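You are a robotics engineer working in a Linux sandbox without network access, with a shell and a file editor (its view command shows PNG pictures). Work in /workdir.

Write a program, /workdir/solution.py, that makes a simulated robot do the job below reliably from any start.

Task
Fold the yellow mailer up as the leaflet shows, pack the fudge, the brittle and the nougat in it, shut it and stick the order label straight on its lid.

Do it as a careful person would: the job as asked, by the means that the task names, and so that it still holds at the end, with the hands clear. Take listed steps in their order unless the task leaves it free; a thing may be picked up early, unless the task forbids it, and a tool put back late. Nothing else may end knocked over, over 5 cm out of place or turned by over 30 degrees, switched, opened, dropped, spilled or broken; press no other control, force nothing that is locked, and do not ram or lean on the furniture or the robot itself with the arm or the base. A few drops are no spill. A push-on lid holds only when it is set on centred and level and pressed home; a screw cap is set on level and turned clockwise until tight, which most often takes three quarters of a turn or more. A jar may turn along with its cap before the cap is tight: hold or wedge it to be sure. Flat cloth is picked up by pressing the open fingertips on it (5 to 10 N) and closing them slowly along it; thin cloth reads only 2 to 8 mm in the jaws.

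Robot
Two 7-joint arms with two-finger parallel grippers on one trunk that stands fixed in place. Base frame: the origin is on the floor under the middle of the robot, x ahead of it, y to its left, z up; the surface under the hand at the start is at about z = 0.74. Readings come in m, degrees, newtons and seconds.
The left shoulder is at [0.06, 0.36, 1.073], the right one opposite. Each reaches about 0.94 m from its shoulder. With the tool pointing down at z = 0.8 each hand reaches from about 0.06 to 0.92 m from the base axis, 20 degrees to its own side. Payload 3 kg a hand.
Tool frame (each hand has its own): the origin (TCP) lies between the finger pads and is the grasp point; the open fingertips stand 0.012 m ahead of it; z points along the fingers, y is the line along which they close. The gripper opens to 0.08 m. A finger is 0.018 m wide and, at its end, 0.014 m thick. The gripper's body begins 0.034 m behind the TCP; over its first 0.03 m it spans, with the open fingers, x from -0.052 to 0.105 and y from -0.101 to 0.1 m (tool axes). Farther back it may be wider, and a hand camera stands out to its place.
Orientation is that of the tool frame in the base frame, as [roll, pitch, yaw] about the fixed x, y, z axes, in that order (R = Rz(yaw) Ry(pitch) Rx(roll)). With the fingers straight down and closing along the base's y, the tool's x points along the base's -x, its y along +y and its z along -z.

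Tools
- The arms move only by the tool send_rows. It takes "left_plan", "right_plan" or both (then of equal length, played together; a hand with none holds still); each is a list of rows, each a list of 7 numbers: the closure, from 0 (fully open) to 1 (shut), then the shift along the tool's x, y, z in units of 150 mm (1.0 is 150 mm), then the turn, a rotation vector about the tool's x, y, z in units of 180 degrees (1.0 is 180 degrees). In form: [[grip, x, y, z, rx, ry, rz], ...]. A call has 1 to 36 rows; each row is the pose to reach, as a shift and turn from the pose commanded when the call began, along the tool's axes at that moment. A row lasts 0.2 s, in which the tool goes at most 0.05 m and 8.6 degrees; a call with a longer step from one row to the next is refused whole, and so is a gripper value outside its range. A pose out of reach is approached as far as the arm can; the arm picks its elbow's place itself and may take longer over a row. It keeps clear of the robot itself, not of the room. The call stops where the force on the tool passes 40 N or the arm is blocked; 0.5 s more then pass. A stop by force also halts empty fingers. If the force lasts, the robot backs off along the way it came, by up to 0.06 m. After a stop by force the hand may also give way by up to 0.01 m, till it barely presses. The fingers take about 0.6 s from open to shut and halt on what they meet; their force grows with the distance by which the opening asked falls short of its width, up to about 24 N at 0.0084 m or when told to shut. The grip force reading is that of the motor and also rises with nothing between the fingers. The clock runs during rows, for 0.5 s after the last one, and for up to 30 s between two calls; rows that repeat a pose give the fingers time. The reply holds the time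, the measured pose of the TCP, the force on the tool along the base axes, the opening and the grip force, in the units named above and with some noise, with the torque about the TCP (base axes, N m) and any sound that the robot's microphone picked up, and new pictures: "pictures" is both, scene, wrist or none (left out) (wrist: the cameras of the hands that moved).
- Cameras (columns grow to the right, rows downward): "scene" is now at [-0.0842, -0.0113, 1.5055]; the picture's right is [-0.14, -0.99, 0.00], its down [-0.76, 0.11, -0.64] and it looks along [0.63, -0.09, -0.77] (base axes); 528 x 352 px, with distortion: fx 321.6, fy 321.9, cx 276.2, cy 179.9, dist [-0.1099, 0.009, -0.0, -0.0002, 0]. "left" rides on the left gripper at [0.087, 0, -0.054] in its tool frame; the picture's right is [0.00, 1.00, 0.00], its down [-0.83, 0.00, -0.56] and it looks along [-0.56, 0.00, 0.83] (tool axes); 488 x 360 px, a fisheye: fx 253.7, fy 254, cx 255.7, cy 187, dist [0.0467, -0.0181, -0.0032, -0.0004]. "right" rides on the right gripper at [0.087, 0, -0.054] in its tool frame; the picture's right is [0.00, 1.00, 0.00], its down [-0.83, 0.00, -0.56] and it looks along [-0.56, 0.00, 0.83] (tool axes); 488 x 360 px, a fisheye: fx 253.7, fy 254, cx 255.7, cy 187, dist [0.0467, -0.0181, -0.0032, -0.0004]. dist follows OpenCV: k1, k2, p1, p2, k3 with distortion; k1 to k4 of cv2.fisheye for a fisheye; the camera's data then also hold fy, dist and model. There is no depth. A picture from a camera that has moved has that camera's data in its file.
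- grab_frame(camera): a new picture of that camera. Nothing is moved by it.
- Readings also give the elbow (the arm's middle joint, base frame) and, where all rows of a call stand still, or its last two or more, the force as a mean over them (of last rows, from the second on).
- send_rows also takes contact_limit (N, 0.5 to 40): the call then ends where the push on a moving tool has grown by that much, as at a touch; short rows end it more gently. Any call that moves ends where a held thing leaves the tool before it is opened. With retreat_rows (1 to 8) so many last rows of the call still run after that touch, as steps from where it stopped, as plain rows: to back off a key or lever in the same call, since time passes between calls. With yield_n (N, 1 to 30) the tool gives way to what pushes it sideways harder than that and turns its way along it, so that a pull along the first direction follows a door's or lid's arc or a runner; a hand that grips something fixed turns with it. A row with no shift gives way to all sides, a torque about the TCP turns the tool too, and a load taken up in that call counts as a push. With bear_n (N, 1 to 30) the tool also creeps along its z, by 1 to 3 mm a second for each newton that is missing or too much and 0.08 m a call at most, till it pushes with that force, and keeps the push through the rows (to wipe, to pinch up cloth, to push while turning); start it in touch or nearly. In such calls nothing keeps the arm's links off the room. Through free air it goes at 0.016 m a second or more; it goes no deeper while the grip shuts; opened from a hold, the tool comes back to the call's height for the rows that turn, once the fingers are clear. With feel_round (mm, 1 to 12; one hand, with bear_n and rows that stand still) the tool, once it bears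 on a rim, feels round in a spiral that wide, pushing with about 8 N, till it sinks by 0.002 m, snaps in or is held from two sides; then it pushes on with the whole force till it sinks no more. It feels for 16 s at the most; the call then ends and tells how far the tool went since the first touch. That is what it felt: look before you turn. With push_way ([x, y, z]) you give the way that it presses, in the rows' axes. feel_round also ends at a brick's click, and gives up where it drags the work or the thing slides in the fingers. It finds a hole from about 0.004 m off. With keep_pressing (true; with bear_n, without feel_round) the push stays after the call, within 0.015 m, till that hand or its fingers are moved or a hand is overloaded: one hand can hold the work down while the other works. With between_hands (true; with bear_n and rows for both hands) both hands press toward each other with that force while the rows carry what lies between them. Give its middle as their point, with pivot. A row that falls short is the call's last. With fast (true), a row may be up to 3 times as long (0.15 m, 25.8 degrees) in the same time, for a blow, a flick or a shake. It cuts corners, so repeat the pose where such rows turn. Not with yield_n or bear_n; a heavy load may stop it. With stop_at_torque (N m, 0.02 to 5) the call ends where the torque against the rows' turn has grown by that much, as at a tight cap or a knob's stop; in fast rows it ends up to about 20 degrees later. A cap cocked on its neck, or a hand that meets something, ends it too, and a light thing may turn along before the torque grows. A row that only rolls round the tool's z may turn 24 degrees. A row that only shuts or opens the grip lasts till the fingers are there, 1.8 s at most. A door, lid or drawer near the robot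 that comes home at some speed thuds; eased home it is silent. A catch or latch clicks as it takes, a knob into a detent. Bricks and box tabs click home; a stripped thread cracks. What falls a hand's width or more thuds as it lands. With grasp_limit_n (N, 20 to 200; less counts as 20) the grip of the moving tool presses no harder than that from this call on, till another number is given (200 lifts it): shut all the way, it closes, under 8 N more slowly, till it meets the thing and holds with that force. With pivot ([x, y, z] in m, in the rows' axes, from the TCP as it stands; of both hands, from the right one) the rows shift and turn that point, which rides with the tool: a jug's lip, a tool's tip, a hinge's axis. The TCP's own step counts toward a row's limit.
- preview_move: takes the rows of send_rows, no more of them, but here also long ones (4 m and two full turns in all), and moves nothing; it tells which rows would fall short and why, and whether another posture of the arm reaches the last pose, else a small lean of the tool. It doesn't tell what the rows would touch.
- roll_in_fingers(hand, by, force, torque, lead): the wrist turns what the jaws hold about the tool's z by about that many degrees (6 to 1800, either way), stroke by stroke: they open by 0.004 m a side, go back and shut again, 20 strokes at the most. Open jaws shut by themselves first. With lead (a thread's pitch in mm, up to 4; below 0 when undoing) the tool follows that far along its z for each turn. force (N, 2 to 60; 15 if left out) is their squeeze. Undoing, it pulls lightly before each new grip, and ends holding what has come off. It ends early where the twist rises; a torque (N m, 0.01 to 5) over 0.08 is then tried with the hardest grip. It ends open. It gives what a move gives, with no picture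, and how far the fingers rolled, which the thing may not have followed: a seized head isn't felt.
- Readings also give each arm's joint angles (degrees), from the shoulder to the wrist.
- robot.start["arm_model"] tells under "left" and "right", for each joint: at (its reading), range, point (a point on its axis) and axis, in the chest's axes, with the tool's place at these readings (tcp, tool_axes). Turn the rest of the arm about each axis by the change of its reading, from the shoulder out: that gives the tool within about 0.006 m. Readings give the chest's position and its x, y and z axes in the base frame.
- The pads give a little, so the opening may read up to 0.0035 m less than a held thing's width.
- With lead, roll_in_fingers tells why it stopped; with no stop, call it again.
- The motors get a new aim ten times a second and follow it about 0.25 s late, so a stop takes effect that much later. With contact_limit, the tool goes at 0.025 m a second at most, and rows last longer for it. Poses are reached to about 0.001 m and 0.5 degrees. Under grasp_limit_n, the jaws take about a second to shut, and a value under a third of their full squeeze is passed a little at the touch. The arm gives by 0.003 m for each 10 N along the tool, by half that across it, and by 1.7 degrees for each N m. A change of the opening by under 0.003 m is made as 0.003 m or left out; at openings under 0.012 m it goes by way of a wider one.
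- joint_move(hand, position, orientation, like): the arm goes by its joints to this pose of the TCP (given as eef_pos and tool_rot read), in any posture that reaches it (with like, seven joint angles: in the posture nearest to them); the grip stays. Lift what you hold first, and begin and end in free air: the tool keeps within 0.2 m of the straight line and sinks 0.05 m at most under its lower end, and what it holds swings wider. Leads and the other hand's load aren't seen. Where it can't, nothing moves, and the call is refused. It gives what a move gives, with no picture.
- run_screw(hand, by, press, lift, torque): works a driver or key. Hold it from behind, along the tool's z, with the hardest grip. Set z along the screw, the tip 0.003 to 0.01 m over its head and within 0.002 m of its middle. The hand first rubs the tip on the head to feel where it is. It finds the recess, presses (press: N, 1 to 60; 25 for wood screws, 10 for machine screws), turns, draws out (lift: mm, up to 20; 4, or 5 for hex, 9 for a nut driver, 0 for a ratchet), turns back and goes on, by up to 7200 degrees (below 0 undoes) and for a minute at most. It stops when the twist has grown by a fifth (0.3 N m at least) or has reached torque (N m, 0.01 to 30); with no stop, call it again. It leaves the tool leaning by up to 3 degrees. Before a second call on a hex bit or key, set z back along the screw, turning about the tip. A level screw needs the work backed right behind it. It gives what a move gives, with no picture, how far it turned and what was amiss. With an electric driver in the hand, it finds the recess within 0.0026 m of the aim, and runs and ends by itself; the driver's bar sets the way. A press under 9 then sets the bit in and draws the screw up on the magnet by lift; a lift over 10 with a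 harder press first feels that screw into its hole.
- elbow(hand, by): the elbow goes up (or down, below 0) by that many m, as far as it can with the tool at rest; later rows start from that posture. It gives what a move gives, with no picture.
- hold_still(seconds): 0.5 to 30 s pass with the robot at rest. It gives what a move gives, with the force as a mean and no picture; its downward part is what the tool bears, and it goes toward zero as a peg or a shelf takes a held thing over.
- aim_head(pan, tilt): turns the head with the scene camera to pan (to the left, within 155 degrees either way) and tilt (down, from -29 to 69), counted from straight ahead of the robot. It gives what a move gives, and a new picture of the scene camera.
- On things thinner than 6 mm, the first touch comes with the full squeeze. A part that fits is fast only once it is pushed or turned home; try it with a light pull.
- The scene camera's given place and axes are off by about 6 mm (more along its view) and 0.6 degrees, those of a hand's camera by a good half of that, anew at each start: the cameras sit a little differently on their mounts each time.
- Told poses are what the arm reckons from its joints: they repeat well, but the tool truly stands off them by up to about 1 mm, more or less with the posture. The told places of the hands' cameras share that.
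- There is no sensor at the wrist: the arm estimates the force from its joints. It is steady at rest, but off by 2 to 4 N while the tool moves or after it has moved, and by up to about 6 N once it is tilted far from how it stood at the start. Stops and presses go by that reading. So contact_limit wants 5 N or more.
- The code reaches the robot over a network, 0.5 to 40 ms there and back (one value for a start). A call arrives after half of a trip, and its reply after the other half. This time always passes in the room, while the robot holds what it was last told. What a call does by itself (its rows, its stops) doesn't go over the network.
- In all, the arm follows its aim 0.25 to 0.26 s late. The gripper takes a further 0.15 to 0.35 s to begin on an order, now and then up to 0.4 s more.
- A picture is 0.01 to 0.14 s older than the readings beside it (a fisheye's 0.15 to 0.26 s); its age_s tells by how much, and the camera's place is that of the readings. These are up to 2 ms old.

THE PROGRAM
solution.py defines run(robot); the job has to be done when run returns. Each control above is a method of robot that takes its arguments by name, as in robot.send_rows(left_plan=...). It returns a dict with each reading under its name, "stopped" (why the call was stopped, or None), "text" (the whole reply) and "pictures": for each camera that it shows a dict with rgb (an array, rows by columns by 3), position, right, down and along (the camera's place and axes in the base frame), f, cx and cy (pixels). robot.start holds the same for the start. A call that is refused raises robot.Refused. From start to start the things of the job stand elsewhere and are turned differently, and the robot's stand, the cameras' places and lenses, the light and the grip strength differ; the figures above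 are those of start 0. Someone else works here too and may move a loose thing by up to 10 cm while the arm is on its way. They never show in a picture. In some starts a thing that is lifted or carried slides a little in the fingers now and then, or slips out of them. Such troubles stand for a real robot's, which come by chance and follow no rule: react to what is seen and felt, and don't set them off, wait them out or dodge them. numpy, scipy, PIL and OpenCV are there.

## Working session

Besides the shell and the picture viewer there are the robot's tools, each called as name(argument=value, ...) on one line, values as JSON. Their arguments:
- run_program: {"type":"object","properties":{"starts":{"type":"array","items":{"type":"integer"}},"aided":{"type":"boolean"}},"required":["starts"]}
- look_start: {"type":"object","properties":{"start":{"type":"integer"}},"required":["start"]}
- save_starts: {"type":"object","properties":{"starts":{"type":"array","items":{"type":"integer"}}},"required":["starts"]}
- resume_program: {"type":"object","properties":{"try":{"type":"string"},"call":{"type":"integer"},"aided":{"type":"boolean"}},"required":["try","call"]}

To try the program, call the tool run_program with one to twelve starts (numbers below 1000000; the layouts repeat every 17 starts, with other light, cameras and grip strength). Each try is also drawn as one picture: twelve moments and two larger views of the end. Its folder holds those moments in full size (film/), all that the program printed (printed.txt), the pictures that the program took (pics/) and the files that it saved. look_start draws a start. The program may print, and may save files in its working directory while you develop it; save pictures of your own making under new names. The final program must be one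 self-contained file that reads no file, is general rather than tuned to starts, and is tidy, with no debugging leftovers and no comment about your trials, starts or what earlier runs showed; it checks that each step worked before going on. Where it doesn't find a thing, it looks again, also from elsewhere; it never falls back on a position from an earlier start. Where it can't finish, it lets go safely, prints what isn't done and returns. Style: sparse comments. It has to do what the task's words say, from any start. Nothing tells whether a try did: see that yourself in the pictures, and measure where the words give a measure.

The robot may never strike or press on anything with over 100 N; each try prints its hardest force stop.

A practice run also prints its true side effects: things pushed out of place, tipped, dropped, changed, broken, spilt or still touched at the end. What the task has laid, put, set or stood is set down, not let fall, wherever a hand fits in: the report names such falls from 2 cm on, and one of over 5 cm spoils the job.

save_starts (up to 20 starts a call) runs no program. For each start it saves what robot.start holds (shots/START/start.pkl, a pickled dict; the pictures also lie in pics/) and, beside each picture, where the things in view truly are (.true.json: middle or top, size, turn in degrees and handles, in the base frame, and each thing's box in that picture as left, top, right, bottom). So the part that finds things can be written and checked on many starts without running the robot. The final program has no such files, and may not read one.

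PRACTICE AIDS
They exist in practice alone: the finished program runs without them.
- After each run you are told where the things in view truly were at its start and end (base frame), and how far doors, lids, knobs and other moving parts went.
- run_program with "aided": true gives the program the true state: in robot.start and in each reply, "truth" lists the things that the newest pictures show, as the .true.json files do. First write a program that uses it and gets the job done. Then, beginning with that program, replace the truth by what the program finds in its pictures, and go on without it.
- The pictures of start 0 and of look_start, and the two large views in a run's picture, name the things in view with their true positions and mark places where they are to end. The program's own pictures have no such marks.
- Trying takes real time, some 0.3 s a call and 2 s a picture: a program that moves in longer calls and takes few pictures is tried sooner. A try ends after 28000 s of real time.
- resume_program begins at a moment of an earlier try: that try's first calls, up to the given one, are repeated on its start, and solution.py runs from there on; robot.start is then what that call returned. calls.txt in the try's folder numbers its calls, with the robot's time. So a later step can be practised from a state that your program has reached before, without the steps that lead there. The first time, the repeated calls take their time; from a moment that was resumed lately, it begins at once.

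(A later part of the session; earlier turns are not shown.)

```bash
cd /workdir; cat src/c_fold.py
```

```text
def shove(a, B, goal):
    """Slides the flat mailer to the goal under both hands' fingertips, which slip by about a third of their way."""
    start, end = (F.world((0, 48, 0)) for F in (B, goal))

    def at(t, h):
        middle, turned = start + (1.5 * t - 0.25) * (end - start), 1.5 * (t - 0.5) * wrap(goal.yaw - B.yaw)
        return {hand: Frame(middle, turned - 90 * SIDE[hand]).pose((112, 0, CARD + h), 0, (10, 0), 0, at=(8.75, 0)) for hand in HANDS}
    for stations, step in (([(0, 70), (0, 5)], 45), ([(0, -5)], 1.6), ([(t, -5) for t in np.linspace(0, 1, 6)], 10), ([(1, 70)], 45)):
        a.play({hand: [at(*station)[hand] for station in stations] for hand in HANDS}, step=step, patience=2); rep(a, 'shove')


def corner(H, v, h, yaw=20):
    """An upright hand, camera outward and turned by yaw, whose leading fingertip corner is at (0, v, h)."""
    return H.pose((0, v, h), yaw - 90, (0, 0), 0, at=(0, 8.75 * cos(yaw) + 13.3 * abs(sin(yaw))))


def behind(H, length, t, lean=15, bite=12, push=1):
    """The hand whose fingertips reach `bite` past the edge of a panel that stands at the angle t on the crease H."""
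    v, h = -(length - push) * cos(t) - 1.4 * sin(t), length * sin(t) + 1.4 - 1.4 * cos(t)
    pitch = min(np.interp(t, (85, 130), (lean, 24)), 15 + 0.45 * max(h - bite * (sin(t) if t > 90 else 1), 0))
    along = max(t, 90 - pitch)
    bite = min(bite, (h - 1.5 - 17.5 * sin(pitch)) / sin(along))
    return H.pose((0, v + bite * cos(along), h - bite * sin(along)), -90, (0, -pitch), 40, at=(0, 8.75))


def crack(a, hand, H, length, holder, top, by, preload):
    """Lifts a flat panel by friction on its edge, far enough for the crease to take a set."""
    other, H2 = OTHER[hand], H.sub(0, 2)
    a.play({hand: [corner(H, -length - 7, h) for h in (80, 7)], other: [holder(H2).but((0, 0, h)) for h in (80, 7)]})
    a.go(hand, corner(H, -length - 7, -0.4), corner(H, -length + 2, -0.4), step=2.2, patience=2)
    a.go(other, holder(H2).but((0, 0, -7)), step=1.6, patience=3); rep(a, 'hold')

    def on(t, r):
        return corner(H2, -r * cos(t), r * sin(t) - 0.4)
    a.go(hand, on(0, length - preload), step=2, patience=1); rep(a, 'pre')
    with suppress(Blocked):
        a.go(hand, *[on(t, length - np.interp(t, (0, 20), (preload, 3))) for t in arc(0, top, by)[1:]]); rep(a, 'top')
    a.wait(1)
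    a.go(hand, on(top * 0.9, length - 2), on(top * 0.8, length + 2), *[on(t, length + 14) for t in arc(top * 0.7, top * 0.4)], step=15)


def front_holder(H):
    return H.pose((0, 96, CARD), 90, (0, 18), 70, at=(0, 8.75))


def back_holder(H):
    return H.pose((0, 76, CARD), 90, (0, -4), 70, at=(0, -8.75))


def crack_front(a, B, hand):
    crack(a, hand, B.sub(-25, -58.9), 58.4, front_holder, 45, 2.5, 3)


def crack_back(a, B, hand):
    crack(a, hand, B.sub(0, 58.9, 180), 226.6, back_holder, 36, 1.3, 2)


def reach_under(a, hand, holder, way, depth=7):
    """Holds the floor down, unless the other hand does so already, and brings the hand to the lifted edge."""
    other = OTHER[hand]
    if other not in a.aim or np.linalg.norm(a.aim[other].p - holder.p) > 25:
        a.play({hand: [way[0].but((0, 0, 80))], other: [holder.but((0, 0, h)) for h in (80, 7)]})
    a.go(other, holder.but((0, 0, -depth)), step=1.6, patience=3); rep(a, 'hold')
    a.go(hand, way[0].but((0, 0, 5)), step=15)
    a.go(hand, way[0], step=2.5, patience=1)
    a.go(hand, *way[1:], step=6, patience=1)


def raise_front(a, B, hand, start=16):
    H, length = B.sub(-25, -58.9), 58.4
    start = np.clip(start, 16, 100)
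    reach_under(a, hand, front_holder(H), [behind(H, length + 13, start), behind(H, length, start)]); rep(a, 'in')
    a.go(hand, *[behind(H, length, t) for t in arc(start, 135, 5)[1:]]); rep(a, 'f135')
    a.go(hand, *[behind(H, length, t, bite=14).but((0, 0, -np.interp(t, (134, 153), (0, 7)))) for t in arc(136, 154, 2)], step=2)
    a.wait(8); rep(a, 'held')
    a.go(hand, *[behind(H, length + 3, t) for t in arc(145, 75)], behind(H, length + 50, 65))
    a.go(OTHER[hand], front_holder(H).but((0, 0, 110)))


def under_lid(B, t, push=2):
    return behind(B.sub(0, 58.9, 180), 226.6, t, lean=35, bite=22, push=push)


def raise_back(a, B, hand, start=4):
    """Raises back wall and lid by the flap's edge as far as the holding hand allows."""
    start, holder = np.clip(start, 4, 60), back_holder(B.sub(0, 58.9, 180))
    reach_under(a, hand, holder, [under_lid(B, start, -10), under_lid(B, start)]); rep(a, 'in')
    a.play({hand: [under_lid(B, t) for t in np.r_[arc(4, 30, 2), arc(33, 60, 3), arc(64, 84, 4)] if t > start],
            OTHER[hand]: [a.aim[OTHER[hand]]]}, patience=2); rep(a, 'b84')
    a.wait(2)
    a.go(hand, *[under_lid(B, t, -2) for t in arc(76, 26, 6)], under_lid(B, 22, -40)); rep(a, 'rest')
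    a.go(OTHER[hand], holder.but((0, 0, 90)))


def fold_back(a, B, hand, start=26, top=153):
    """With the other hand on a side strip, folds the back wall well past upright."""
    holder = B.half(SIDE[hand]).pose((194, 0, CARD), 0, (4, 0), 70, at=(8.75, 0))
    B = B.sub(-25 * SIDE[hand], 0)
    H, start = B.sub(0, 58.9, 180), np.clip(start, 10, 100)

    def low(t):
        return behind(H, 59.5, t, lean=24, bite=15).but((0, 0, -np.interp(t, (134, 153), (0, 7))))
    reach_under(a, hand, holder, [under_lid(B, start - 8, -30).but(H.R @ (0, -30, 0)), under_lid(B, start)], 5); rep(a, 'in')
    a.go(hand, *[under_lid(B, t) for t in arc(start, 125, 5)[1:]]); rep(a, 'b125')
    a.go(hand, behind(H, 226.6, 125, lean=24, bite=22, push=2), low(125), step=15); rep(a, 'slid')
    a.go(hand, *map(low, arc(125, 146, 2)), step=2.5); rep(a, 'over')
    for t in arc(150, top, 4):
        a.wait(3)
        a.go(hand, low(t), step=1.5); rep(a, 'more')
    a.wait(8); rep(a, 'held')
    away = low(115).but(H.R @ (0, -80, 10))
    a.go(hand, *map(low, arc(top, 118, 5)), away, step=8)
    a.play({hand: [away.but(H.R @ (0, -20, 130))], OTHER[hand]: [holder.but((0, 0, 100))]})


def clamp(B, side, lean=8, h=32, gap=0, back=0):
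    """The pinch on the front wall, near its end."""
    return B.half(side).pose((78.5 - 0.56 * lean, -58.9 - back, h), 0, (lean, 0), gap)


def pinch_front(a, B, hand, side, lean=12, press=3):
    a.go(hand, clamp(B, side, lean, 80, 40, 55), clamp(B, side, lean, 70, 40, 4), clamp(B, side, lean, 32, 40, 4))
    a.go(hand, clamp(B, side, lean, gap=14), *[clamp(B, side, lean)] * 3)
    a.holds(hand, 1.2, 5)
    if press:
        a.go(hand, clamp(B, side, lean, 32 - press), step=2)


def release(a, B, hand):
    eased = a.aim[hand].but((0, 0, 3))
    above = eased.but((*eased.lean * 0.7, 40), gap=36)
    a.go(hand, eased, *[eased.but(gap=36)] * 3, above, above.but(B.R @ (0, -45, 20)))


BACK_EAR = np.array([(-55, 44, 30, 15, 32, -3, 78), (-25, 46, 30, 15, 32, -3, 78), (0, 48, 32, 13, 30, 0, 78),
                     (30, 48, 30, -5, 28, 0, 72), (60, 46, 35, -45, 25, -13, 56), (100, 36, 38, -75, 24, -15, 40),
                     (135, 36, 38, -84, 24, -12, 28)]).T


def ear_pose(S, k, t, r, h, az, lean, gap):
    """One fingertip behind an ear (k = 1 front, -1 back) that stands at the angle t, at r from its crease."""
    along, push = np.array([cos(t), k * sin(t)]), np.array([-sin(t), k * cos(t)])
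    x, y = np.array([cos(az), sin(az)]), np.array([-sin(az), cos(az)])
    p = np.array([94.9, -k * 58.9]) + r * along - (8.75 * abs(push @ x) + 6.65 * abs(push @ y) + 1.4) * push
    return S.pose((*(p - 8 * sin(np.array(lean))), h), az, lean, gap, at=y * (gap / 2 + 6.65))


def back_ear(a, B, side):
    S, hand = B.half(side), HAND[side]

    def at(t):
        r, h, az, out, fore, gap = (np.interp(t, BACK_EAR[0], column) for column in BACK_EAR[1:])
        return ear_pose(S, -1, t, r, h, az, (out, fore), gap)
    a.go(hand, at(-55).but(S.R @ (50, 0, 70)), at(-55).but(S.R @ (30, 0, 10)), *map(at, arc(-55, 135))); rep(a, 'be135')
    a.wait(3)
    a.go(hand, *map(at, arc(125, 70, 12)), at(70).but(S.R @ (10, -10, 50)))


def front_ear(a, B, side):
    def at(t):
        return ear_pose(B.half(side), 1, t, 30, 37, 0, (0, 0), 76)
    a.go(HAND[side], at(-50).but((0, 0, 50)), *map(at, arc(-50, 145, 10))); rep(a, 'fe145')
    a.wait(3)
    a.go(HAND[side], *map(at, arc(130, 60, 12)), at(60).but((0, 0, 60)))


def strip_pose(S, t, push=2):
    """Shut fingers that carry the edge of the straight side strip at the angle t."""
    lean, az, bite = np.interp(t, (10, 30, 60, 95), (20, 25, 20, 5)), np.interp(t, (35, 75), (0, -90)), np.interp(t, (10, 35), (14, 17))
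    edge = (98.3, 1.4) + (123.7 - push) * np.array([cos(t), sin(t)]) + 1.4 * np.array([sin(t), -cos(t)])
    along = max(t, 90 - lean)
    u, h = edge - bite * np.array([cos(along), sin(along)])
    return S.pose((u, np.interp(t, (45, 92), (-5, -22)), h), az, (lean, 0), 0, at=(-8.75 * abs(cos(az)) - 13.3 * abs(sin(az)), 0))


def astride(S, u, h, gap, roll=0):
    return S.pose((u, -22, h), -90, (roll, -8), gap)


def raise_side(a, B, side):
    """The holding hand tips the blank so that the other gets under the side strip, stands it up and turns it over."""
    S, hand, other = B.half(side), HAND[side], HAND[-side]
    held = a.aim[other]
    tipped = held.but(S.R @ (-7.2, 0, 8.2), lean=held.lean + S.R[:2, :2] @ (-9, 0))

    def over(k, gap=56):
        u, h = (98.3, 1.4) + sum(r * np.array([cos(t), sin(t)]) for r, t in ((59.1, 91), (6.7, 91 + k / 2), (46, 91 + k), (1.4, 1 + k)))
        return S.pose((u, -22, h), -90, (0, 0), gap, at=(-13.3 - 28, 0))
    outside = strip_pose(S, 10, -20)
    a.go(hand, outside.but((0, 0, 80)))
    a.go(other, tipped, step=3, swing=3); rep(a, 'rolled')
    a.go(hand, outside.but((0, 0, 8)))
    a.go(hand, outside, step=2.5)
    a.go(hand, strip_pose(S, 10), step=6); rep(a, 'under')
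    a.go(other, held.but((0, 0, 4)), step=3, swing=2)
    a.go(other, held, step=1.5); rep(a, 'lowered')
    a.go(hand, *[strip_pose(S, t) for t in np.r_[arc(13, 45, 3), arc(50, 92, 5)]]); rep(a, 's92')
    a.go(hand, *[over(35, gap) for gap in (0, 14, 28, 42, 56, 56, 56)]); rep(a, 'open')
    a.go(hand, *map(over, arc(35, 80, 6)[1:]), astride(S, 86, 53, 56), step=8); rep(a, 'flat')
    a.go(hand, *[astride(S, 81, 52, 44)] * 2, step=5); rep(a, 'astride')


def regain_side(a, B, side, start):
    """Gets astride a side strip that is half folded, and stands it up again."""
    S, hand = B.half(side), HAND[side]

    def at(t):
        return astride(S, 98.3 - 20 * sin(t) + 45 * cos(t), 20 * cos(t) + 45 * sin(t), 56, min(90 - t, 28))
    a.go(hand, at(start).but(S.R @ (35, 0, 75)), at(start).but(S.R @ (10, 0, 20)))
    a.go(hand, *map(at, arc(start, 90, 5)), astride(S, 81, 47, 44), step=6); rep(a, 'regained')


def stand_side(a, B, side, folds):
    if folds['top', side] + folds['inner', side] > 50:
        regain_side(a, B, side, np.clip(folds['outer', side], 35, 80))
    else:
        raise_side(a, B, side)


def latch(a, B, side):
    """Brings the inner wall to the outer one and presses on their top with the palm until the tabs click into the slots."""
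    S, hand, clicks = B.half(side), HAND[side], a.clicks
    a.go(hand, astride(S, 82, 22, 42, -7), step=6); rep(a, 'down')
    a.go(hand, *[astride(S, 100.5 - gap / 2, 22, gap, -7) for gap in (35, 28, 21, 16)]); rep(a, 'near')
    for gap, h in ((10.5, 10), (0, 10), (9.5, 7), (0, 7), (11.5, 8), (0, 11)):
        a.go(hand, *[astride(S, 95, 22, gap, -3)] * 6); rep(a, 'shut %s' % gap)
        a.go(hand, astride(S, 95, h, gap, -3), step=1.6, patience=1); rep(a, 'pressed')
        a.go(hand, *[astride(S, 95, h + 2 - 0.5 * i, 20) for i in range(5)], patience=1); rep(a, 'opened')
        a.go(hand, astride(S, 95, 8, 20), step=1.6, patience=1); rep(a, 'home')
        a.go(hand, astride(S, 95, 22, 20), step=5)
        if a.clicks >= clicks + 2:
            break
    a.go(hand, astride(S, 93, 90, 30))


def first_side(a, B, side, folds):
    """While the first wall latches, the holding hand props the back wall upright by the far wing."""
    other = HAND[-side]

    def prop(v, out=0):
        return B.half(-side).pose((122 + out, v, 130), 0, (30, 0), 0, at=(0, -13.3))
    stand_side(a, B, side, folds)
    release(a, B, other)
    a.go(other, prop(-60, 70), prop(115, 70), prop(115))
    a.go(other, *[prop(46 - 70 * sin(folds['lid']))] * 2, step=8); rep(a, 'poked')
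    latch(a, B, side)
    a.go(other, prop(80), prop(80, 70), prop(-40, 70))


def second_side(a, B, side, folds):
    stand_side(a, B, side, folds)
    latch(a, B, side)
```

```bash
cd /workdir; cat src/a_motion.py; cat dev/dbg.py
```

```text
"""Folds the mailer, packs the three sweets, shuts it and labels it. Lengths in mm, angles in degrees."""
import re
from contextlib import suppress

import cv2
import numpy as np
from scipy import ndimage
from scipy.spatial import KDTree
from scipy.spatial.transform import Rotation

HANDS = ('left', 'right')
OTHER = {'left': 'right', 'right': 'left'}
HAND = {-1: 'left', 1: 'right'}
SIDE = {'left': -1, 'right': 1}
SHOULDER = {'left': np.array([60, 360, 1073]), 'right': np.array([60, -360, 1073])}
TABLE = 740
TIP = 12.2
FLIP = np.diag([1., -1., -1.])


class Failed(Exception):
    """The job can't go on."""


class Blocked(Exception):
    """A move was cut short."""


def sin(a):
    return np.sin(np.radians(a))


def cos(a):
    return np.cos(np.radians(a))


def wrap(a, span=360):
    return (a + span / 2) % span - span / 2


def heading(v):
    return np.degrees(np.arctan2(v[1], v[0]))


def turn(vector):
    return cv2.Rodrigues(np.radians(np.asarray(vector, float)))[0]


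def spin(a):
    return turn((0, 0, a))


def tilt(lean):
    return turn((-lean[1], lean[0], 0))


def arc(a0, a1, by=8):
    return np.linspace(a0, a1, int(np.ceil(abs(a1 - a0) / by)) + 1)


class Pose:
    """A TCP place, the hand camera's bearing, the way the hand leans, and the jaws' opening."""

    def __init__(self, p, az, lean=(0, 0), gap=None):
        self.p, self.az, self.lean, self.gap = np.array(p, float), az, np.array(lean, float), gap

    @staticmethod
    def of(p, R, gap):
        up = -R[:, 2]
        lean = up[:2] / max(np.hypot(*up[:2]), 1e-9) * np.degrees(np.arccos(min(1, up[2])))
        return Pose(p, heading(tilt(lean).T @ R[:, 0]), lean, gap)

    @property
    def R(self):
        return tilt(self.lean) @ spin(self.az) @ FLIP

    def but(self, shift=(0, 0, 0), **changes):
        return Pose(**{**vars(self), 'p': self.p + shift, **changes})


class Frame:
    """Level axes u, v, h with their origin on the table; with side = -1 the u axis is mirrored."""

    def __init__(self, origin, yaw, side=1):
        self.o, self.yaw, self.side = np.array(origin, float), wrap(yaw), side
        self.R = spin(yaw) * (side, 1, 1)

    def world(self, p):
        return self.o + np.asarray(p, float) @ self.R.T

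    def local(self, p):
        return (np.asarray(p, float) - self.o) @ self.R

    def sub(self, u, v, yaw=0):
        return Frame(self.world((u, v, 0)), self.yaw + self.side * yaw, self.side)

    def half(self, side):
        return Frame(self.o, self.yaw, side)

    def pose(self, p, az, lean=(0, 0), gap=None, at=(0, 0)):
        """The pose that puts the point `at` of the fingertips' end plane on p."""
        tcp = np.array(p, float) - tilt(lean) @ (at[0], at[1], -TIP)
        return Pose(self.world(tcp), self.yaw + (az if self.side > 0 else 180 - az), self.R[:2, :2] @ lean, gap)


ROOM = Frame((0, 0, TABLE), 0)


def wrist_turn(hand, p, az):
    """How far the last joint stands from the middle of its range."""
    out = p - SHOULDER[hand]
    return wrap(az - np.degrees(np.arctan2(out[..., 1], out[..., 0])) + 135 * SIDE[hand])


class Rehearsal:
    """Stands in for the arms and only notes the poses."""

    def __init__(self, aim=()):
        self.aim, self.steps, self.clicks = dict(aim), [], 0

    def play(self, ways, **options):
        for i in range(max(map(len, ways.values()))):
            self.aim.update({hand: way[min(i, len(way) - 1)] for hand, way in ways.items()})
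            self.steps.append(dict(self.aim))

    def go(self, hand, *way, **options):
        return self.play({hand: way}, **options)

    def wait(self, seconds):
        pass

    def holds(self, hand, low, high, force=0):
        pass


class Arms(Rehearsal):
    def __init__(self, robot):
        super().__init__()
        self.robot, self.reply = robot, robot.start
        self.aim = {hand: self.measured(hand) for hand in HANDS}

    def note(self, reply):
        self.reply = reply
        self.clicks += sum(line.count('click') for line in reply['text'].splitlines() if 'heard' in line)

    def gap(self, hand):
        return 1000 * self.reply[hand + '_finger_gap']

    def measured(self, hand):
        R = Rotation.from_euler('xyz', self.reply[hand + '_tool_rot'], degrees=True).as_matrix()
        return Pose.of(1000 * np.array(self.reply[hand + '_eef_pos']), R, self.gap(hand))

    def rows(self, hand, poses):
        p, R = self.aim[hand].p, self.aim[hand].R
        return [[float(np.clip(1 - q.gap / 80, 0, 1)), *map(float, (q.p - p) @ R / 150),
                 *map(float, Rotation.from_matrix(R.T @ q.R).as_rotvec() / np.pi)] for q in poses]

    def interpolate(self, ways, step, swing):
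        last = {hand: self.aim[hand] for hand in ways}
        paths = {hand: [] for hand in ways}
        for i in range(max(map(len, ways.values()))):
            legs, n = {}, 1
            for hand, way in ways.items():
                a, b = last[hand], way[min(i, len(way) - 1)]
                b = b.but(gap=a.gap if b.gap is None else b.gap)
                swung = wrist_turn(hand, b.p, b.az) - wrist_turn(hand, a.p, a.az)
                b.az = a.az + swung + wrap(b.az - a.az - swung)
                angle = abs(b.az - a.az) + np.linalg.norm(b.lean - a.lean)
                n = max(n, int(np.ceil(max(np.linalg.norm(b.p - a.p) / step, angle / swing) - 1e-6)))
                legs[hand], last[hand] = (a, b), b
            for hand, (a, b) in legs.items():
                paths[hand] += [Pose(a.p + t * (b.p - a.p), a.az + t * (b.az - a.az), a.lean + t * (b.lean - a.lean),
                                     a.gap + t * (b.gap - a.gap)) for t in np.arange(1, n + 1) / n]
        return paths

    def play(self, ways, step=45, swing=8.3, patience=0, **options):
        """Moves each hand through its poses, in step with the other, and goes on after so many stops by force."""
        while len(next(iter(ways.values()))):
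            paths = self.interpolate(ways, step, swing)
            turned = np.max([[abs(q.az - path[0].az) for q in path] for path in paths.values()], 0)
            size = int(np.argmax(np.r_[turned[:36] > 130, True]))
            self.note(self.robot.send_rows(**{hand + '_plan': self.rows(hand, path[:size]) for hand, path in paths.items()}, **options))
            stopped, text = self.reply['stopped'] or '', self.reply['text']
            if re.search(r'row \d+', stopped):
                size = min(size, int(re.search(r'row (\d+)', stopped)[1]))
            self.aim.update({hand: path[size - 1] for hand, path in paths.items()})
            off = max(np.linalg.norm(self.measured(hand).p - self.aim[hand].p) for hand in paths)
            if stopped or 'as far as the arm can' in text and off > 3:
                for hand in HANDS if stopped else paths:
                    self.aim[hand] = self.measured(hand).but(gap=self.aim[hand].gap)
                rep(self, 'STOP ' + stopped + ' off %.0f' % off)
                if stopped and 'left the tool' not in stopped:
                    patience, size = patience - 1, size - 1
                if patience < 0 or off > (25 if stopped else 15):
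                    raise Blocked(stopped or 'out of reach')
            ways = {hand: path[size:] for hand, path in paths.items()}

    def repose(self, hand, out, pose=None):
        """Sets the shoulder so that the elbow swings out by about this angle as the hand goes down, clear of the other arm."""
        q, pose = self.reply[hand + '_joint angles'], pose or self.aim[hand]
        bearing = SIDE[hand] * heading(pose.p - SHOULDER[hand])
        lack = out - (bearing - q[0] + q[2]) / 2
        if abs(lack) > 8 or abs(q[4]) > 45 or pose is not self.aim[hand]:
            out += np.clip(0.15 * lack, -7, 7)
            like = np.array([bearing - out, 0, out, 132, 0, 48, -45 - SIDE[hand] * wrist_turn(hand, pose.p, pose.az)])
            with suppress(self.robot.Refused):
                self.note(self.robot.joint_move(hand=hand, position=(pose.p / 1000).tolist(), like=like.tolist(),
                                                orientation=Rotation.from_matrix(pose.R).as_euler('xyz', degrees=True).tolist()))
                self.aim[hand] = pose.but(gap=self.aim[hand].gap)
                if self.reply['stopped']:
                    self.aim.update({each: self.measured(each).but(gap=self.aim[each].gap) for each in HANDS}); rep(self, 'STOP joint move ' + self.reply['stopped'])

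    def correct(self, hand):
        """Makes up for a hand that hangs in free air somewhere else than it was sent."""
        goal, now = self.aim[hand], self.measured(hand)
        if np.linalg.norm(goal.p - now.p) > 2.2 or np.trace(goal.R.T @ now.R) < 1 + 2 * cos(1.5):
            self.aim[hand] = now.but(gap=goal.gap); log('corrected', hand, fmt(now.p - goal.p))
            self.go(hand, goal)

    def wait(self, seconds):
        self.note(self.robot.hold_still(seconds=seconds))

    def holds(self, hand, low, high, force=0):
        if self.gap(hand) > high or self.reply[hand + '_grip_force'] < force:
            self.wait(1)
        if not low <= self.gap(hand) <= high or self.reply[hand + '_grip_force'] < force:
            raise Blocked('missed the grip')

import pickle, time, traceback
CAP=1150; LOG=[]; KNOWN={}; DATA=[]; T0=time.time(); TRUST=True
def log(*a):
    LOG.append(' '.join(str(x) for x in a)); open('log.txt','w').write('\n'.join(LOG)+'\n')
def short(n): return ''.join(w[0] for w in n[14:].split())
KEY={'front':'fw','back':'bw','lid':'l','flap':'tf'}
for s_,n_ in ((1,'r'),(-1,'l')): KEY.update({(k_,s_):n_+v_ for k_,v_ in (('front ear','fe'),('back ear','be'),('wing','lw'),('outer','ow'),('top','wt'),('inner','iw'))})
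def note(r):
    for t in r.get('truth') or []: KNOWN[t['name']]=t
def angs(r): return {short(t['name']):t['now'] for t in r.get('truth') or [] if 'now' in t}
def frame_of(t): return Frame((t['centre'][0]*1000,t['centre'][1]*1000,740),t['yaw'])
def fmt(v): return '['+','.join('%.0f'%x if abs(x)>=9.5 else '%.1f'%x for x in v)+']'
def rep(a,tag):
    if not isinstance(a,Arms): return
    tag=re.sub(r'\{.*\}','',tag); tag=re.sub(r'np.float64\((-?\d+)\.\d*\)',r'\1',re.sub(r'<[^>]*object[^>]*>','',tag)); r=a.reply; note(r); t=KNOWN.get('yellow mailer'); s=''; F=frame_of(t) if t else ROOM
    for h in HANDS:
        p=F.local(a.measured(h).p)
        if p[2]<240: s+=f" {h[0].upper()}{fmt(p)} F{fmt(np.array(r[h+'_contact_force'])@F.R)} g{a.gap(h):.1f}/{r[h+'_grip_force']:.0f}"
    if tag[:2] in('==','ST'): s+=''.join(' '+h[0]+str([round(q) for q in r[h+'_joint angles']]).replace(' ','') for h in HANDS if h+'_joint angles' in r)
    extra=[l[:200] for l in r['text'].split('\n') if 'as far as' in l or 'heard' in l]
    log(tag,r['time_s'],' '.join(f'{k}={v:.0f}' for k,v in angs(r).items() if abs(v)>2.4 and abs(v-90)>2.4),f"<{F.o[0]:.0f},{F.o[1]:.0f} y{F.yaw:.0f} t{t['tilt']}>" if t else '',s,*extra)
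class Spy:
    def __init__(s,robot): s.r=robot; s.start=robot.start; s.Refused=robot.Refused; s.fresh={}; s.n=0; note(robot.start)
    def __getattr__(s,name):
        def call(**k):
            r=getattr(s.r,name)(**k); note(r); s.n+=1
            if r.get('time_s',0)>CAP and not hasattr(Spy,'capped'): Spy.capped=1; raise Failed('cap')
            if name!='grab_frame': s.fresh={}
            s.fresh.update(angs(r)); return r
        return call
def keep(c,kind,views,**more):
    DATA.append(dict(kind=kind,views=[(v.picture,v.mount.copy()) for v in views],known=dict(KNOWN),fresh=dict(c.robot.fresh),t=c.arms.reply['time_s'],**more))
    pickle.dump(DATA[-1],open('look%03d.pkl'%len(DATA),'wb'))
def miss(f,name,span=360):
    return fmt([*frame_of(KNOWN[name]).local(f.o)[:2],wrap(f.yaw-KNOWN[name]['yaw'],span)]) if f and name in KNOWN else (f and fmt([*f.o[:2],f.yaw]))
def seen(c,views,guesses,box,share):
    keep(c,'look',views,guesses=guesses,prior=(c.box.frame.o,c.box.frame.yaw,c.box.folds)); A=c.robot.fresh
    names={n for g in guesses for n in g[0]}|{n for n in KEY if abs(A.get(KEY[n],box.folds[n])-box.folds[n])>5}
    log(f'look#{len(DATA)} call {c.robot.n} t={c.arms.reply["time_s"]} rt={time.time()-T0:.0f} share={share:.2f}',miss(box.frame,'yellow mailer'),*[f"{KEY[n]}={box.folds[n]:.0f}/{A.get(KEY[n],np.nan):.0f}" for n in KEY if n in names])
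    if TRUST or not A: return box,share
    F=frame_of(KNOWN['yellow mailer'])
    return box.but(F if apart(F,box.frame)>6 else None,{n:A[KEY[n]] for n in KEY if abs(A.get(KEY[n],box.folds[n])-box.folds[n])>5}),1
def surveyed(c,views,share):
    keep(c,'survey',views); log('survey',c.arms.reply['time_s'],round(share,2),miss(c.box.frame,'yellow mailer'),miss(c.label,'order label'))
def preview(a,hand,*way):
    path=a.interpolate({hand:way},60,20)[hand]
    t=a.robot.preview_move(**{hand+'_plan':a.rows(hand,path[:36])})['text']; return f'{len(path)} '+t[:260].replace('\n',' ')

def sighted(c,name,view,found):
    keep(c,'sweet',[view],name=name); log(f'sweet#{len(DATA)}',name,miss(found,name,180))
def planned(c,hold,frames,costs,now):
    log(f'plan rt={time.time()-T0:.0f}',hold,len(frames),fmt([*frames[-1].o[:2],frames[-1].yaw]),min(costs,key=costs.get),'%.1f now %.1f'%(min(costs.values()),now))
def packed(c,name):
    keep(c,'packed',c.views('left'),name=name)
    t=KNOWN.get(name)
    if t: B=frame_of(KNOWN['yellow mailer']); log('packed',name,fmt(B.local(1000*np.array(t['centre']))),round(wrap(t['yaw']-B.yaw,180)),t.get('tilt'))
def labelled(c,view,found,share):
    keep(c,'label',[view]); log(f'label#{len(DATA)} share={share:.2f}',miss(found,'order label'),fmt([*c.box.frame.local(found.o)[:2],wrap(found.yaw-c.box.frame.yaw)]))
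def state(c):
    fr=lambda f:(f.o,f.yaw)
    return dict(maps=c.table.maps,box=fr(c.box.frame),folds=c.box.folds,label=fr(c.label),sweets={k:fr(f) for k,f in c.sweets.items()},mounts=c.mounts)
def restore(c,d):
    c.table=Table.__new__(Table); c.table.maps=d['maps']; c.box=Mailer(Frame(*d['box']),d['folds']); c.label=Frame(*d['label'])
    c.sweets={k:Frame(*f) for k,f in d['sweets'].items()}; c.mounts=d['mounts']
FIRST,LAST,SAVED=0,6,None
def staged(c,steps):
    def wrapped(i,name,f):
        def g():
            f(); pickle.dump(state(c),open(f'cell{i}.pkl','wb')); log(f'#### {name} done, call {c.robot.n}, t={c.arms.reply["time_s"]}, rt={time.time()-T0:.0f}')
        return name,g
    if SAVED: restore(c,SAVED)
    return [wrapped(i,*s) for i,s in enumerate(steps) if FIRST<=i<=LAST]
```

```bash
cd /workdir; cat src/g_steps.py
```

```text
LABEL_PLACE = 24, 0
STRIP = ('outer', 'top', 'inner')


def ears(wall, t):
    return {(wall + ' ear', side): t for side in (1, -1)}


def strip(side, *angles):
    return dict(zip([(name, side) for name in STRIP], angles))


def edge_angle(folds):
    """How steeply the flap's edge stands over the back wall's crease."""
    angles = np.cumsum([folds[name] for name in ('back', 'lid', 'flap')])
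    return heading([(59.5, 114.3, 52.8) @ f(angles) for f in (cos, sin)])


def lid_lean(folds):
    return folds['back'] + folds['lid'] - 90


def wall_gestures(hand):
    def play(a, B):
        crack_front(a, B, OTHER[hand])
        raise_front(a, B, OTHER[hand])
        crack_back(a, B, hand)
        raise_back(a, B, hand)
        fold_back(a, B, hand)
    return Sweep(play, {'front': 0}, 90 + 90 * SIDE[hand], 16, (510, 700, 120))


def side_gestures(side, folds):
    def play(a, B):
        pinch_front(a, B, HAND[-side], -side)
        for gesture in (back_ear, front_ear, lean_lid):
            gesture(a, B, side)
        (first_side if side > 0 else second_side)(a, B, side, {**folds, **strip(side, 0, 0, 0)})
    return Sweep(play, folds, -90, 4, (535, 570, 35))


def lid_gestures(folds):
    def play(a, B):
        for side in (1, -1):
            pinch_side(a, B, -side)
            turn_wing(a, B, side)
            squeeze_wing(a, B, side)
        bend_flap(a, B, 1)
        shut_lid(a, B, 1)
        lay_label(a, B.sub(*LABEL_PLACE))
    return Sweep(play, folds, -90, 4, (535, 570, 35))


class Job(Cell):
    def until(self, done, attempt, *guesses, tries=4):
        """Repeats the attempt until the mailer is seen to be as it should."""
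        for n in range(tries):
            if done(self.box.folds):
                return
            try:
                attempt(self.box.folds, n)
            except Blocked as trouble:
                log('BLOCKED', trouble)
                self.withdraw()
            self.watch(*guesses)
        if not done(self.box.folds):
            raise Failed('the card does not stay folded')

    def place_for_walls(self):
        return self.bring({hand: wall_gestures(hand) for hand in HANDS})

    def fold_front_wall(self):
        def attempt(folds, n):
            hand = OTHER[self.place_for_walls()]
            if folds['front'] < 10:
                self.perform(crack_front, hand, elbows=42)
                raise_front(self.arms, self.box.frame, hand)
            else:
                self.perform(raise_front, hand, folds['front'], elbows=42)
        self.until(lambda folds: folds['front'] > 75, attempt,
                   [{'front': t, **ears('front', -26 * (t > 80))} for t in arc(0, 98, 7)])

    def fold_back_wall(self):
        tops = iter((153, 157, 160, 160, 160, 160))

        def attempt(folds, n):
            hand, edge = self.place_for_walls(), edge_angle(folds)
            if edge > 18:
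                self.perform(fold_back, hand, edge - 6, next(tops), elbows=12)
            elif edge > 4:
                self.perform(raise_back, hand, edge, elbows=18)
            else:
                self.perform(crack_back, hand, elbows=18)
                raise_back(self.arms, self.box.frame, hand)
        self.until(lambda folds: folds['back'] > 76, attempt,
                   [{'back': t, 'lid': 6 * (t > 10), **ears('back', -20 * (t > 78))} for t in arc(0, 98, 3.5)], tries=6)

    def place(self, goal):
        self.persist(lambda: (self.watch(), self.bring({None: goal})))

    def fold_side_walls(self):
        for side in (1, -1):
            self.place(side_gestures(side, self.box.folds))
            self.fold_side(side)
        self.let_go()
        self.place(lid_gestures(self.box.folds))

    def fold_side(self, side):
        def hold():
            self.hold(pinch_front, HAND[-side], -side, hand=HAND[-side], elbows=52)

        def lean_back(limit):
            def attempt(folds, n):
                hold()
                self.perform(lean_lid, side, lid_lean(folds), 27 + 6 * n)
            self.until(lambda folds: lid_lean(folds) < limit, attempt, span('lid', -21, 14))

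        def turn_in(name, gesture, elbows, *guesses):
            def attempt(folds, n):
                hold()
                self.perform(gesture, side, elbows=elbows)
            self.until(lambda folds: folds[name, side] > 50, attempt, span((name, side), -28, 91), *guesses)
        if side < 0:
            lean_back(2)
        clicks = self.arms.clicks
        for _ in range(3):
            turn_in('back ear', back_ear, 52, span('back', 70, 91))
            turn_in('front ear', front_ear, 36)
            lean_back(3)
            try:
                hold()
                self.perform(first_side if side > 0 else second_side, side, self.box.folds)
                self.holder = self.holder if side < 0 else None
            except Blocked as trouble:
                log('BLOCKED', trouble)
                self.withdraw()
            if self.arms.clicks > clicks:
                upright = ('front', 'back', ('front ear', side), ('back ear', side))
                self.box = self.box.but(folds={**strip(side, 90, 90, 90), **dict.fromkeys(upright, 90)})
                return self.watch(span('lid', -21, 14))
            self.arms.wait(20)
            self.watch([strip(side, t, k, k) for t in arc(0, 70, 10) for k in (0, 25, 50, 65)], span('back', 70, 91))
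        raise Failed('a side wall does not latch')

    def pack(self, name, u):
        for _ in range(5):
            try:
                self.travel({'right': self.station('right')})
                self.look()
                az, width = self.take(name)
                if width > 40:
                    self.set_aside(name, self.box.frame.o[None], az, width)
                    continue
                put_in(self.arms, self.box.frame, 'left', u)
                del self.sweets[name]
                packed(self, name)
                return
            except Blocked as trouble:
                log('BLOCKED', trouble)
                self.withdraw()
        raise Failed(f'the {name} keeps slipping away')

    def pack_sweets(self):
        for name, u in zip(SWEETS, (43, -43, 0)):
            self.pack(name, u)

    def shut(self):
        for side in (-1, 1):
            def wing(folds, n):
                self.hold(pinch_side, -side, hand=HAND[-side])
                if folds['wing', side] < 45:
                    self.perform(turn_wing, side, lid_lean(folds), max(folds['wing', side], 0))
                self.perform(squeeze_wing, side)
            self.until(lambda folds: folds['wing', side] > 80, wing, span(('wing', side), 0, 105), span('lid', -21, 14))

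        def flap(folds, n):
            self.hold(pinch_side, -1, hand='left')
            self.perform(bend_flap, 1, lid_lean(folds), folds['flap'])

        def lid(folds, n):
            if folds['lid'] > 68:
                self.perform(press_lid, 1, min(folds['lid'], 86) - 4)
            else:
                self.hold(pinch_side, -1, hand='left')
                self.perform(shut_lid, 1, lid_lean(folds))
                self.holder = None
        self.until(lambda folds: folds['flap'] > 45, flap, [{'lid': t, 'flap': k} for t in arc(-28, 7, 7) for k in arc(0, 84, 12)])
        self.until(lambda folds: folds['lid'] > 86, lid, [{'lid': t, 'flap': 88 if t > 70 else 60} for t in arc(-21, 91, 7)])

    def sight_label(self, frame, h):
        """The label's frame as the right hand's camera sees it from over this place, or None."""
        for _ in range(2):
            self.travel({'right': frame.pose((0, 40, h + 60), -90, gap=80)}, elbows_for('right', frame))
            view, = self.views('right')
            found, share = fit_label(view, frame, h)
            labelled(self, view, found, share)
            if share > 0.75:
                return found
            frame = found

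    def stick_label(self):
        for n in range(4):
            try:
                self.travel(ASIDE)
                self.look()
                scene, = self.views('scene')
                F = self.sight_label(find_label(scene, self.table.open) or self.label, FEEDER)
                if not F:
                    continue
                self.perform(lambda a, _: peel(a, F, 'right'), elbows=elbows_for('right', F))
                self.look()
                self.perform(lambda a, B: lay_label(a, B.sub(*LABEL_PLACE)), elbows=-20)
                self.watch()
                F = self.sight_label(self.box.frame.sub(*LABEL_PLACE), 60)
                if F:
                    self.perform(lambda a, _: smooth_label(a, F, 'right'), elbows=0)
                    return
            except Blocked as trouble:
                log('BLOCKED', trouble)
                self.withdraw()
        raise Failed('the label was not seen on the lid')


def run(robot):
    job = Job(Spy(robot))
    steps = [('find the things', job.survey), ('fold the front wall', job.fold_front_wall),
             ('fold the back wall', job.fold_back_wall), ('fold the side walls', job.fold_side_walls),
             ('pack the sweets', job.pack_sweets), ('shut the mailer', job.shut), ('stick the label on', job.stick_label)]
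    steps = staged(job, steps)
    try:
        while steps:
            steps[0][1]()
            steps.pop(0)
    except (Failed, Blocked, robot.Refused) as trouble:
        print(f'Not done ({trouble}):', ', '.join(name for name, _ in steps)); log(traceback.format_exc())
    with suppress(Blocked, robot.Refused):
        job.withdraw()
        job.travel(ASIDE)
```

```bash
cd /workdir; RUN=066 W=230 ./lg 3 | awk '/s92/{f=1} f' | head -60
```

```text
s92 364.3 riw=6 lfe=-18 rwt=6 row=87 <546,115 y-91 t0>  L[-2.7,-1.0,5.1] R[2.6,-2.5,2.1]
open 367.2 riw=13 lfe=-18 rwt=22 <546,116 y-91 t0>  L[-3.6,-1.6,7.1] R[2.4,-1.1,1.7]
flat 369.9 rwt=66 riw=41 lfe=-18 rbe=97 <546,116 y-91 t0>  L[-3.6,-1.8,6.9] R[0.1,-1.4,5.9]
astride 371.6 riw=46 rwt=68 row=86 lfe=-18 <546,115 y-91 t0>  L[-2.6,-1.7,6.6] R[-1.4,-1.3,4.5]
poked 378.9 rwt=70 riw=44 llw=4 row=87 lbe=-20 <544,116 y-89 t0>  L[-1.9,3.3,-0.3] R[0.4,-1.0,5.5]
down 381.1 riw=68 row=88 llw=3 rwt=80 lbe=-20 <543,117 y-89 t0>  L[-2.0,3.3,-0.3] R[2.7,-0.4,2.5]
STOP stopped in row 4 (right hand): the held thing left the tool off 1 382.7 riw=106 llw=3 rwt=69 lbe=-20 <543,118 y-89 t0>  L[-1.8,3.6,-0.3] R[-0.1,-1.5,1.4] l[-18,20,25,127,36,38,-115] r[54,37,-12,116,-7,27,51]
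near 382.7 riw=106 llw=3 rwt=69 lbe=-20 <543,118 y-89 t0>  L[-1.8,3.6,-0.3] R[-0.1,-1.5,1.4]
STOP stopped in row 4 (right hand): the held thing left the tool off 1 384.0 riw=110 llw=4 rwt=70 lbe=-20 <543,116 y-89 t0>  L[-1.9,3.7,0.0] R[0.3,-0.9,2.0] l[-18,20,25,127,36,38,-115] r[50,36,-10,118,-5,22,48]
shut 10.5 385.7 riw=111 llw=3 rwt=69 lbe=-20 <543,117 y-89 t0>  L[-1.5,3.5,-0.1] R[0.1,-1.4,1.9]
pressed 387.8 riw=111 llw=3 rwt=69 lbe=-20 <543,117 y-89 t0>  L[-1.8,3.7,-0.5] R[7.2,-5.8,24]
opened 389.3 riw=107 llw=3 rwt=70 lbe=-20 <543,117 y-89 t0>  L[-1.8,3.5,-0.2] R[4.7,-4.8,23]
home 390.2 riw=106 llw=3 rwt=70 lbe=-20 <543,117 y-89 t0>  L[-1.8,3.7,-0.6] R[6.2,-6.4,27]
shut 0 393.1 riw=112 llw=5 rwt=68 lbe=-20 l=8 <545,117 y-90 t0>  L[-1.8,3.8,-0.5] R[0.4,-0.6,3.4]
pressed 395.2 riw=112 llw=5 rwt=68 lbe=-20 <545,117 y-90 t0>  L[-1.9,4.2,-1.4] R[7.2,-8.5,29]
opened 396.7 riw=98 llw=4 rwt=74 lbe=-20 <544,116 y-89 t0>  L[-1.7,3.6,-0.1] R[4.7,-6.3,24]
home 397.6 riw=98 llw=4 rwt=74 lbe=-20 <544,116 y-89 t0>  L[-1.8,3.8,-0.4] R[3.4,-6.3,26]
shut 9.5 401.3 riw=111 llw=4 rwt=69 lbe=-20 l=8 <544,117 y-89 t0>  L[-1.6,3.8,-0.3] R[0.7,-3.2,1.5]
pressed 403.8 riw=111 llw=4 rwt=69 lbe=-20 l=8 <545,117 y-89 t0>  L[-1.7,3.6,-0.7] R[12,-10,29]
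opened 405.3 riw=108 llw=4 rwt=71 lbe=-20 <545,117 y-89 t0>  L[-1.5,3.6,-0.4] R[5.7,-6.0,28]
home 406.0 riw=107 llw=4 rwt=72 lbe=-20 <545,117 y-89 t0>  L[-1.6,3.7,-0.6] R[3.0,-4.7,25]
shut 0 408.9 riw=110 llw=5 rwt=70 lbe=-20 <546,117 y-90 t0>  L[-1.7,4.3,-0.6] R[-0.8,-2.2,1.4]
pressed 411.4 riw=110 llw=5 rwt=70 lbe=-20 <546,117 y-90 t0>  L[-2.2,4.3,-1.5] R[8.4,-10,32]
STOP stopped in row 3 (right hand): the force on the tool passed its limit at 40 N off 12 412.4 riw=97 rwt=70 lbe=-20 <544,113 y-88 t0>  L[-1.8,2.7,-1.0] R[-0.0,-0.3,4.3] l[-18,20,25,127,36,38,-115] r[48,36,-7,119,-4,19,46]
opened 413.5 riw=93 rwt=75 lbe=-20 <544,114 y-88 t0>  L[-1.6,3.1,-0.5] R[5.6,-7.9,28]
home 414.2 riw=92 rwt=75 lbe=-20 <544,114 y-88 t0>  L[-1.9,3.1,-0.7] R[5.3,-7.2,26]
shut 11.5 417.0 riw=110 llw=3 rwt=69 lbe=-20 l=8 <544,117 y-89 t0>  L[-2.2,2.8,-0.6] R[0.5,-0.9,1.7]
pressed 419.4 riw=109 llw=3 rwt=70 lbe=-20 l=8 <544,117 y-88 t0>  L[-2.1,3.0,-0.7] R[6.0,-7.8,28]
opened 420.9 riw=107 llw=3 rwt=72 lbe=-20 <544,117 y-88 t0>  L[-2.0,3.1,-0.6] R[4.8,-8.8,27]
home 421.6 riw=107 llw=3 rwt=72 lbe=-20 <544,117 y-88 t0>  L[-1.9,3.1,-1.1] R[4.9,-8.9,27]
shut 0 424.4 riw=110 llw=5 rwt=70 lbe=-20 <546,116 y-90 t0>  L[-1.9,3.5,-0.4] R[-1.1,-3.1,5.3]
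pressed 426.3 riw=110 llw=5 rwt=70 lbe=-20 <546,117 y-90 t0>  L[-1.8,3.6,-1.5] R[4.3,-10,26]
opened 427.9 riw=105 llw=4 rwt=71 lbe=-20 <545,116 y-89 t0>  L[-2.3,2.9,-0.5] R[4.7,-5.8,22]
home 428.8 riw=104 llw=4 rwt=71 lbe=-20 <545,116 y-89 t0>  L[-2.4,3.1,-1.2] R[6.6,-7.8,29]
look#20 call 296 t=457.9 share=0.92 [-0.4,-0.5,-0.2] bw=92 rfe=82/89 row=88/89 rwt=64/66 riw=64/66
look#21 call 302 t=463.0 share=0.98 [0.0,0.1,-0.4]
== pinch_front('left', -1) 463.0 lfe=-18 l=6 riw=66 lbe=-20 <543,114 y-86 t0>  L[-1.0,-0.2,-2.1] l[0,7,28,157,33,12,-91] r[31,3,-4,125,0,52,-63]
== lean_lid(1, 6, 27) 471.7 lfe=-18 lbe=-20 l=6 <544,113 y-87 t0>  L[-0.9,-1.3,6.5] l[2,22,20,146,22,9,-88] r[15,26,28,98,-19,55,-42]
pinched 475.1 lfe=-18 l=6 lbe=-20 <544,113 y-87 t0>  L[-0.6,-1.4,7.5] R[2.4,-1.3,3.2]
STOP  off 9 477.3 lfe=-18 lbe=-18 bw=74 <545,113 y-87 t0>  L[-0.2,1.0,5.6] R[0.1,2.2,12] l[1,22,20,146,22,8,-88] r[24,64,26,36,-14,97,-55] right hand: row 8 (row 8: the arm is stretched; 0.006 m and 2.0)
leaned 477.3 lfe=-18 lbe=-18 bw=74 <545,113 y-87 t0>  L[-0.2,1.0,5.6] R[0.1,2.2,12] right hand: row 8 (row 8: the arm is stretched; 0.006 m and 2.0)
look#22 call 319 t=486.8 share=0.60 [9.1,0.6,1.0] bw=86/79 l=-3/6 row=88/48
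== first_side(1, ) 493.8 lfe=-18 riw=65 rwt=44 rfe=86 row=48 rbe=77 <544,113 y-86 t0>  L[-0.9,-0.2,6.1] R[0.5,0.3,1.7] l[2,22,20,146,22,9,-88] r[6,22,28,129,-14,20,40]
regained 497.3 riw=7 rfe=87 rwt=103 lfe=-18 row=51 rbe=95 <544,116 y-86 t0>  L[-8.1,0.2,5.5] R[7.3,-2.1,18]
poked 504.6 riw=44 rfe=78 rwt=58 row=31 rbe=74 l=8 lbe=-18 <525,147 y-80 t0>  L[-0.4,2.2,-1.2] R[0.8,-0.1,4.0]
down 506.6 riw=52 rfe=61 row=9 rwt=74 rbe=72 l=8 lbe=-18 <535,154 y-85 t1>  L[-2.2,2.3,0.5] R[3.7,-0.2,3.7]
near 508.6 riw=44 rwt=72 rfe=37 row=3 llw=3 rbe=72 l=9 lbe=-18 <538,157 y-87 t1>  L[-2.9,1.9,0.3] R[1.2,-0.6,3.6]
shut 10.5 510.3 riw=44 rwt=70 llw=3 rfe=37 rbe=72 l=9 lbe=-18 <538,157 y-87 t1>  L[-3.1,2.5,-0.2] R[3.1,-2.8,2.4]
pressed 512.4 riw=50 rwt=68 llw=3 rfe=40 rbe=72 l=9 lbe=-18 <538,158 y-87 t1>  L[-2.8,2.5,-0.6] R[6.8,-2.4,19]
opened 513.9 riw=65 rwt=54 llw=3 rfe=41 rbe=72 l=9 lbe=-18 <538,157 y-87 t1>  L[-2.2,2.1,-0.4] R[3.8,-0.9,13]
home 514.8 riw=68 rwt=51 llw=3 rfe=40 rbe=72 l=9 lbe=-18 <538,157 y-87 t1>  L[-2.3,2.2,-0.5] R[5.2,-2.0,17]
shut 0 517.6 riw=44 rwt=64 llw=4 rfe=44 rbe=72 l=11 lbe=-18 <539,160 y-89 t1>  L[-2.4,2.3,0.0] R[3.4,-1.2,2.1]
pressed 519.8 riw=60 rwt=48 llw=4 rfe=43 rbe=72 l=11 lbe=-18 <539,160 y-89 t1>  L[-3.4,2.4,0.4] R[12,-6.3,25]
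opened 521.3 riw=76 rwt=37 rfe=45 rbe=72 l=10 lbe=-18 <537,158 y-88 t1>  L[-2.6,3.1,0.2] R[1.1,-2.0,14]
home 522.2 riw=83 rwt=31 rfe=45 rbe=72 l=10 lbe=-18 <537,158 y-88 t1>  L[-2.4,3.1,0.2] R[2.1,-2.0,16]
shut 9.5 525.7 riw=41 rwt=68 llw=3 rfe=50 rbe=72 l=9 lbe=-18 <535,159 y-89 t1>  L[-3.3,2.2,0.8] R[4.1,-0.6,3.4]
pressed 528.2 riw=50 rwt=65 rfe=50 rbe=72 l=8 lbe=-18 <535,158 y-89 t1>  L[-2.3,2.4,-0.4] R[10,-7.9,29]
opened 530.2 riw=72 rwt=52 rfe=52 rbe=72 l=8 lbe=-18 <534,157 y-89 t1>  L[-1.6,1.4,-0.9] R[4.2,-0.8,14]
home 531.0 riw=72 rwt=52 rfe=52 rbe=72 l=8 lbe=-18 <534,157 y-89 t1>  L[-1.7,1.3,-0.9] R[3.8,-0.2,13]
STOP stopped in row 3 (right hand): the held thing left the tool off 3 531.9 riw=55 rwt=60 row=3 rfe=53 rbe=72 l=8 lbe=-18 <533,157 y-89 t1>  L[-1.4,1.6,-1.1] R[0.5,-1.2,2.0] l[-13,19,21,128,42,36,-114] r[28,36,9,119,-27,20,56]
```

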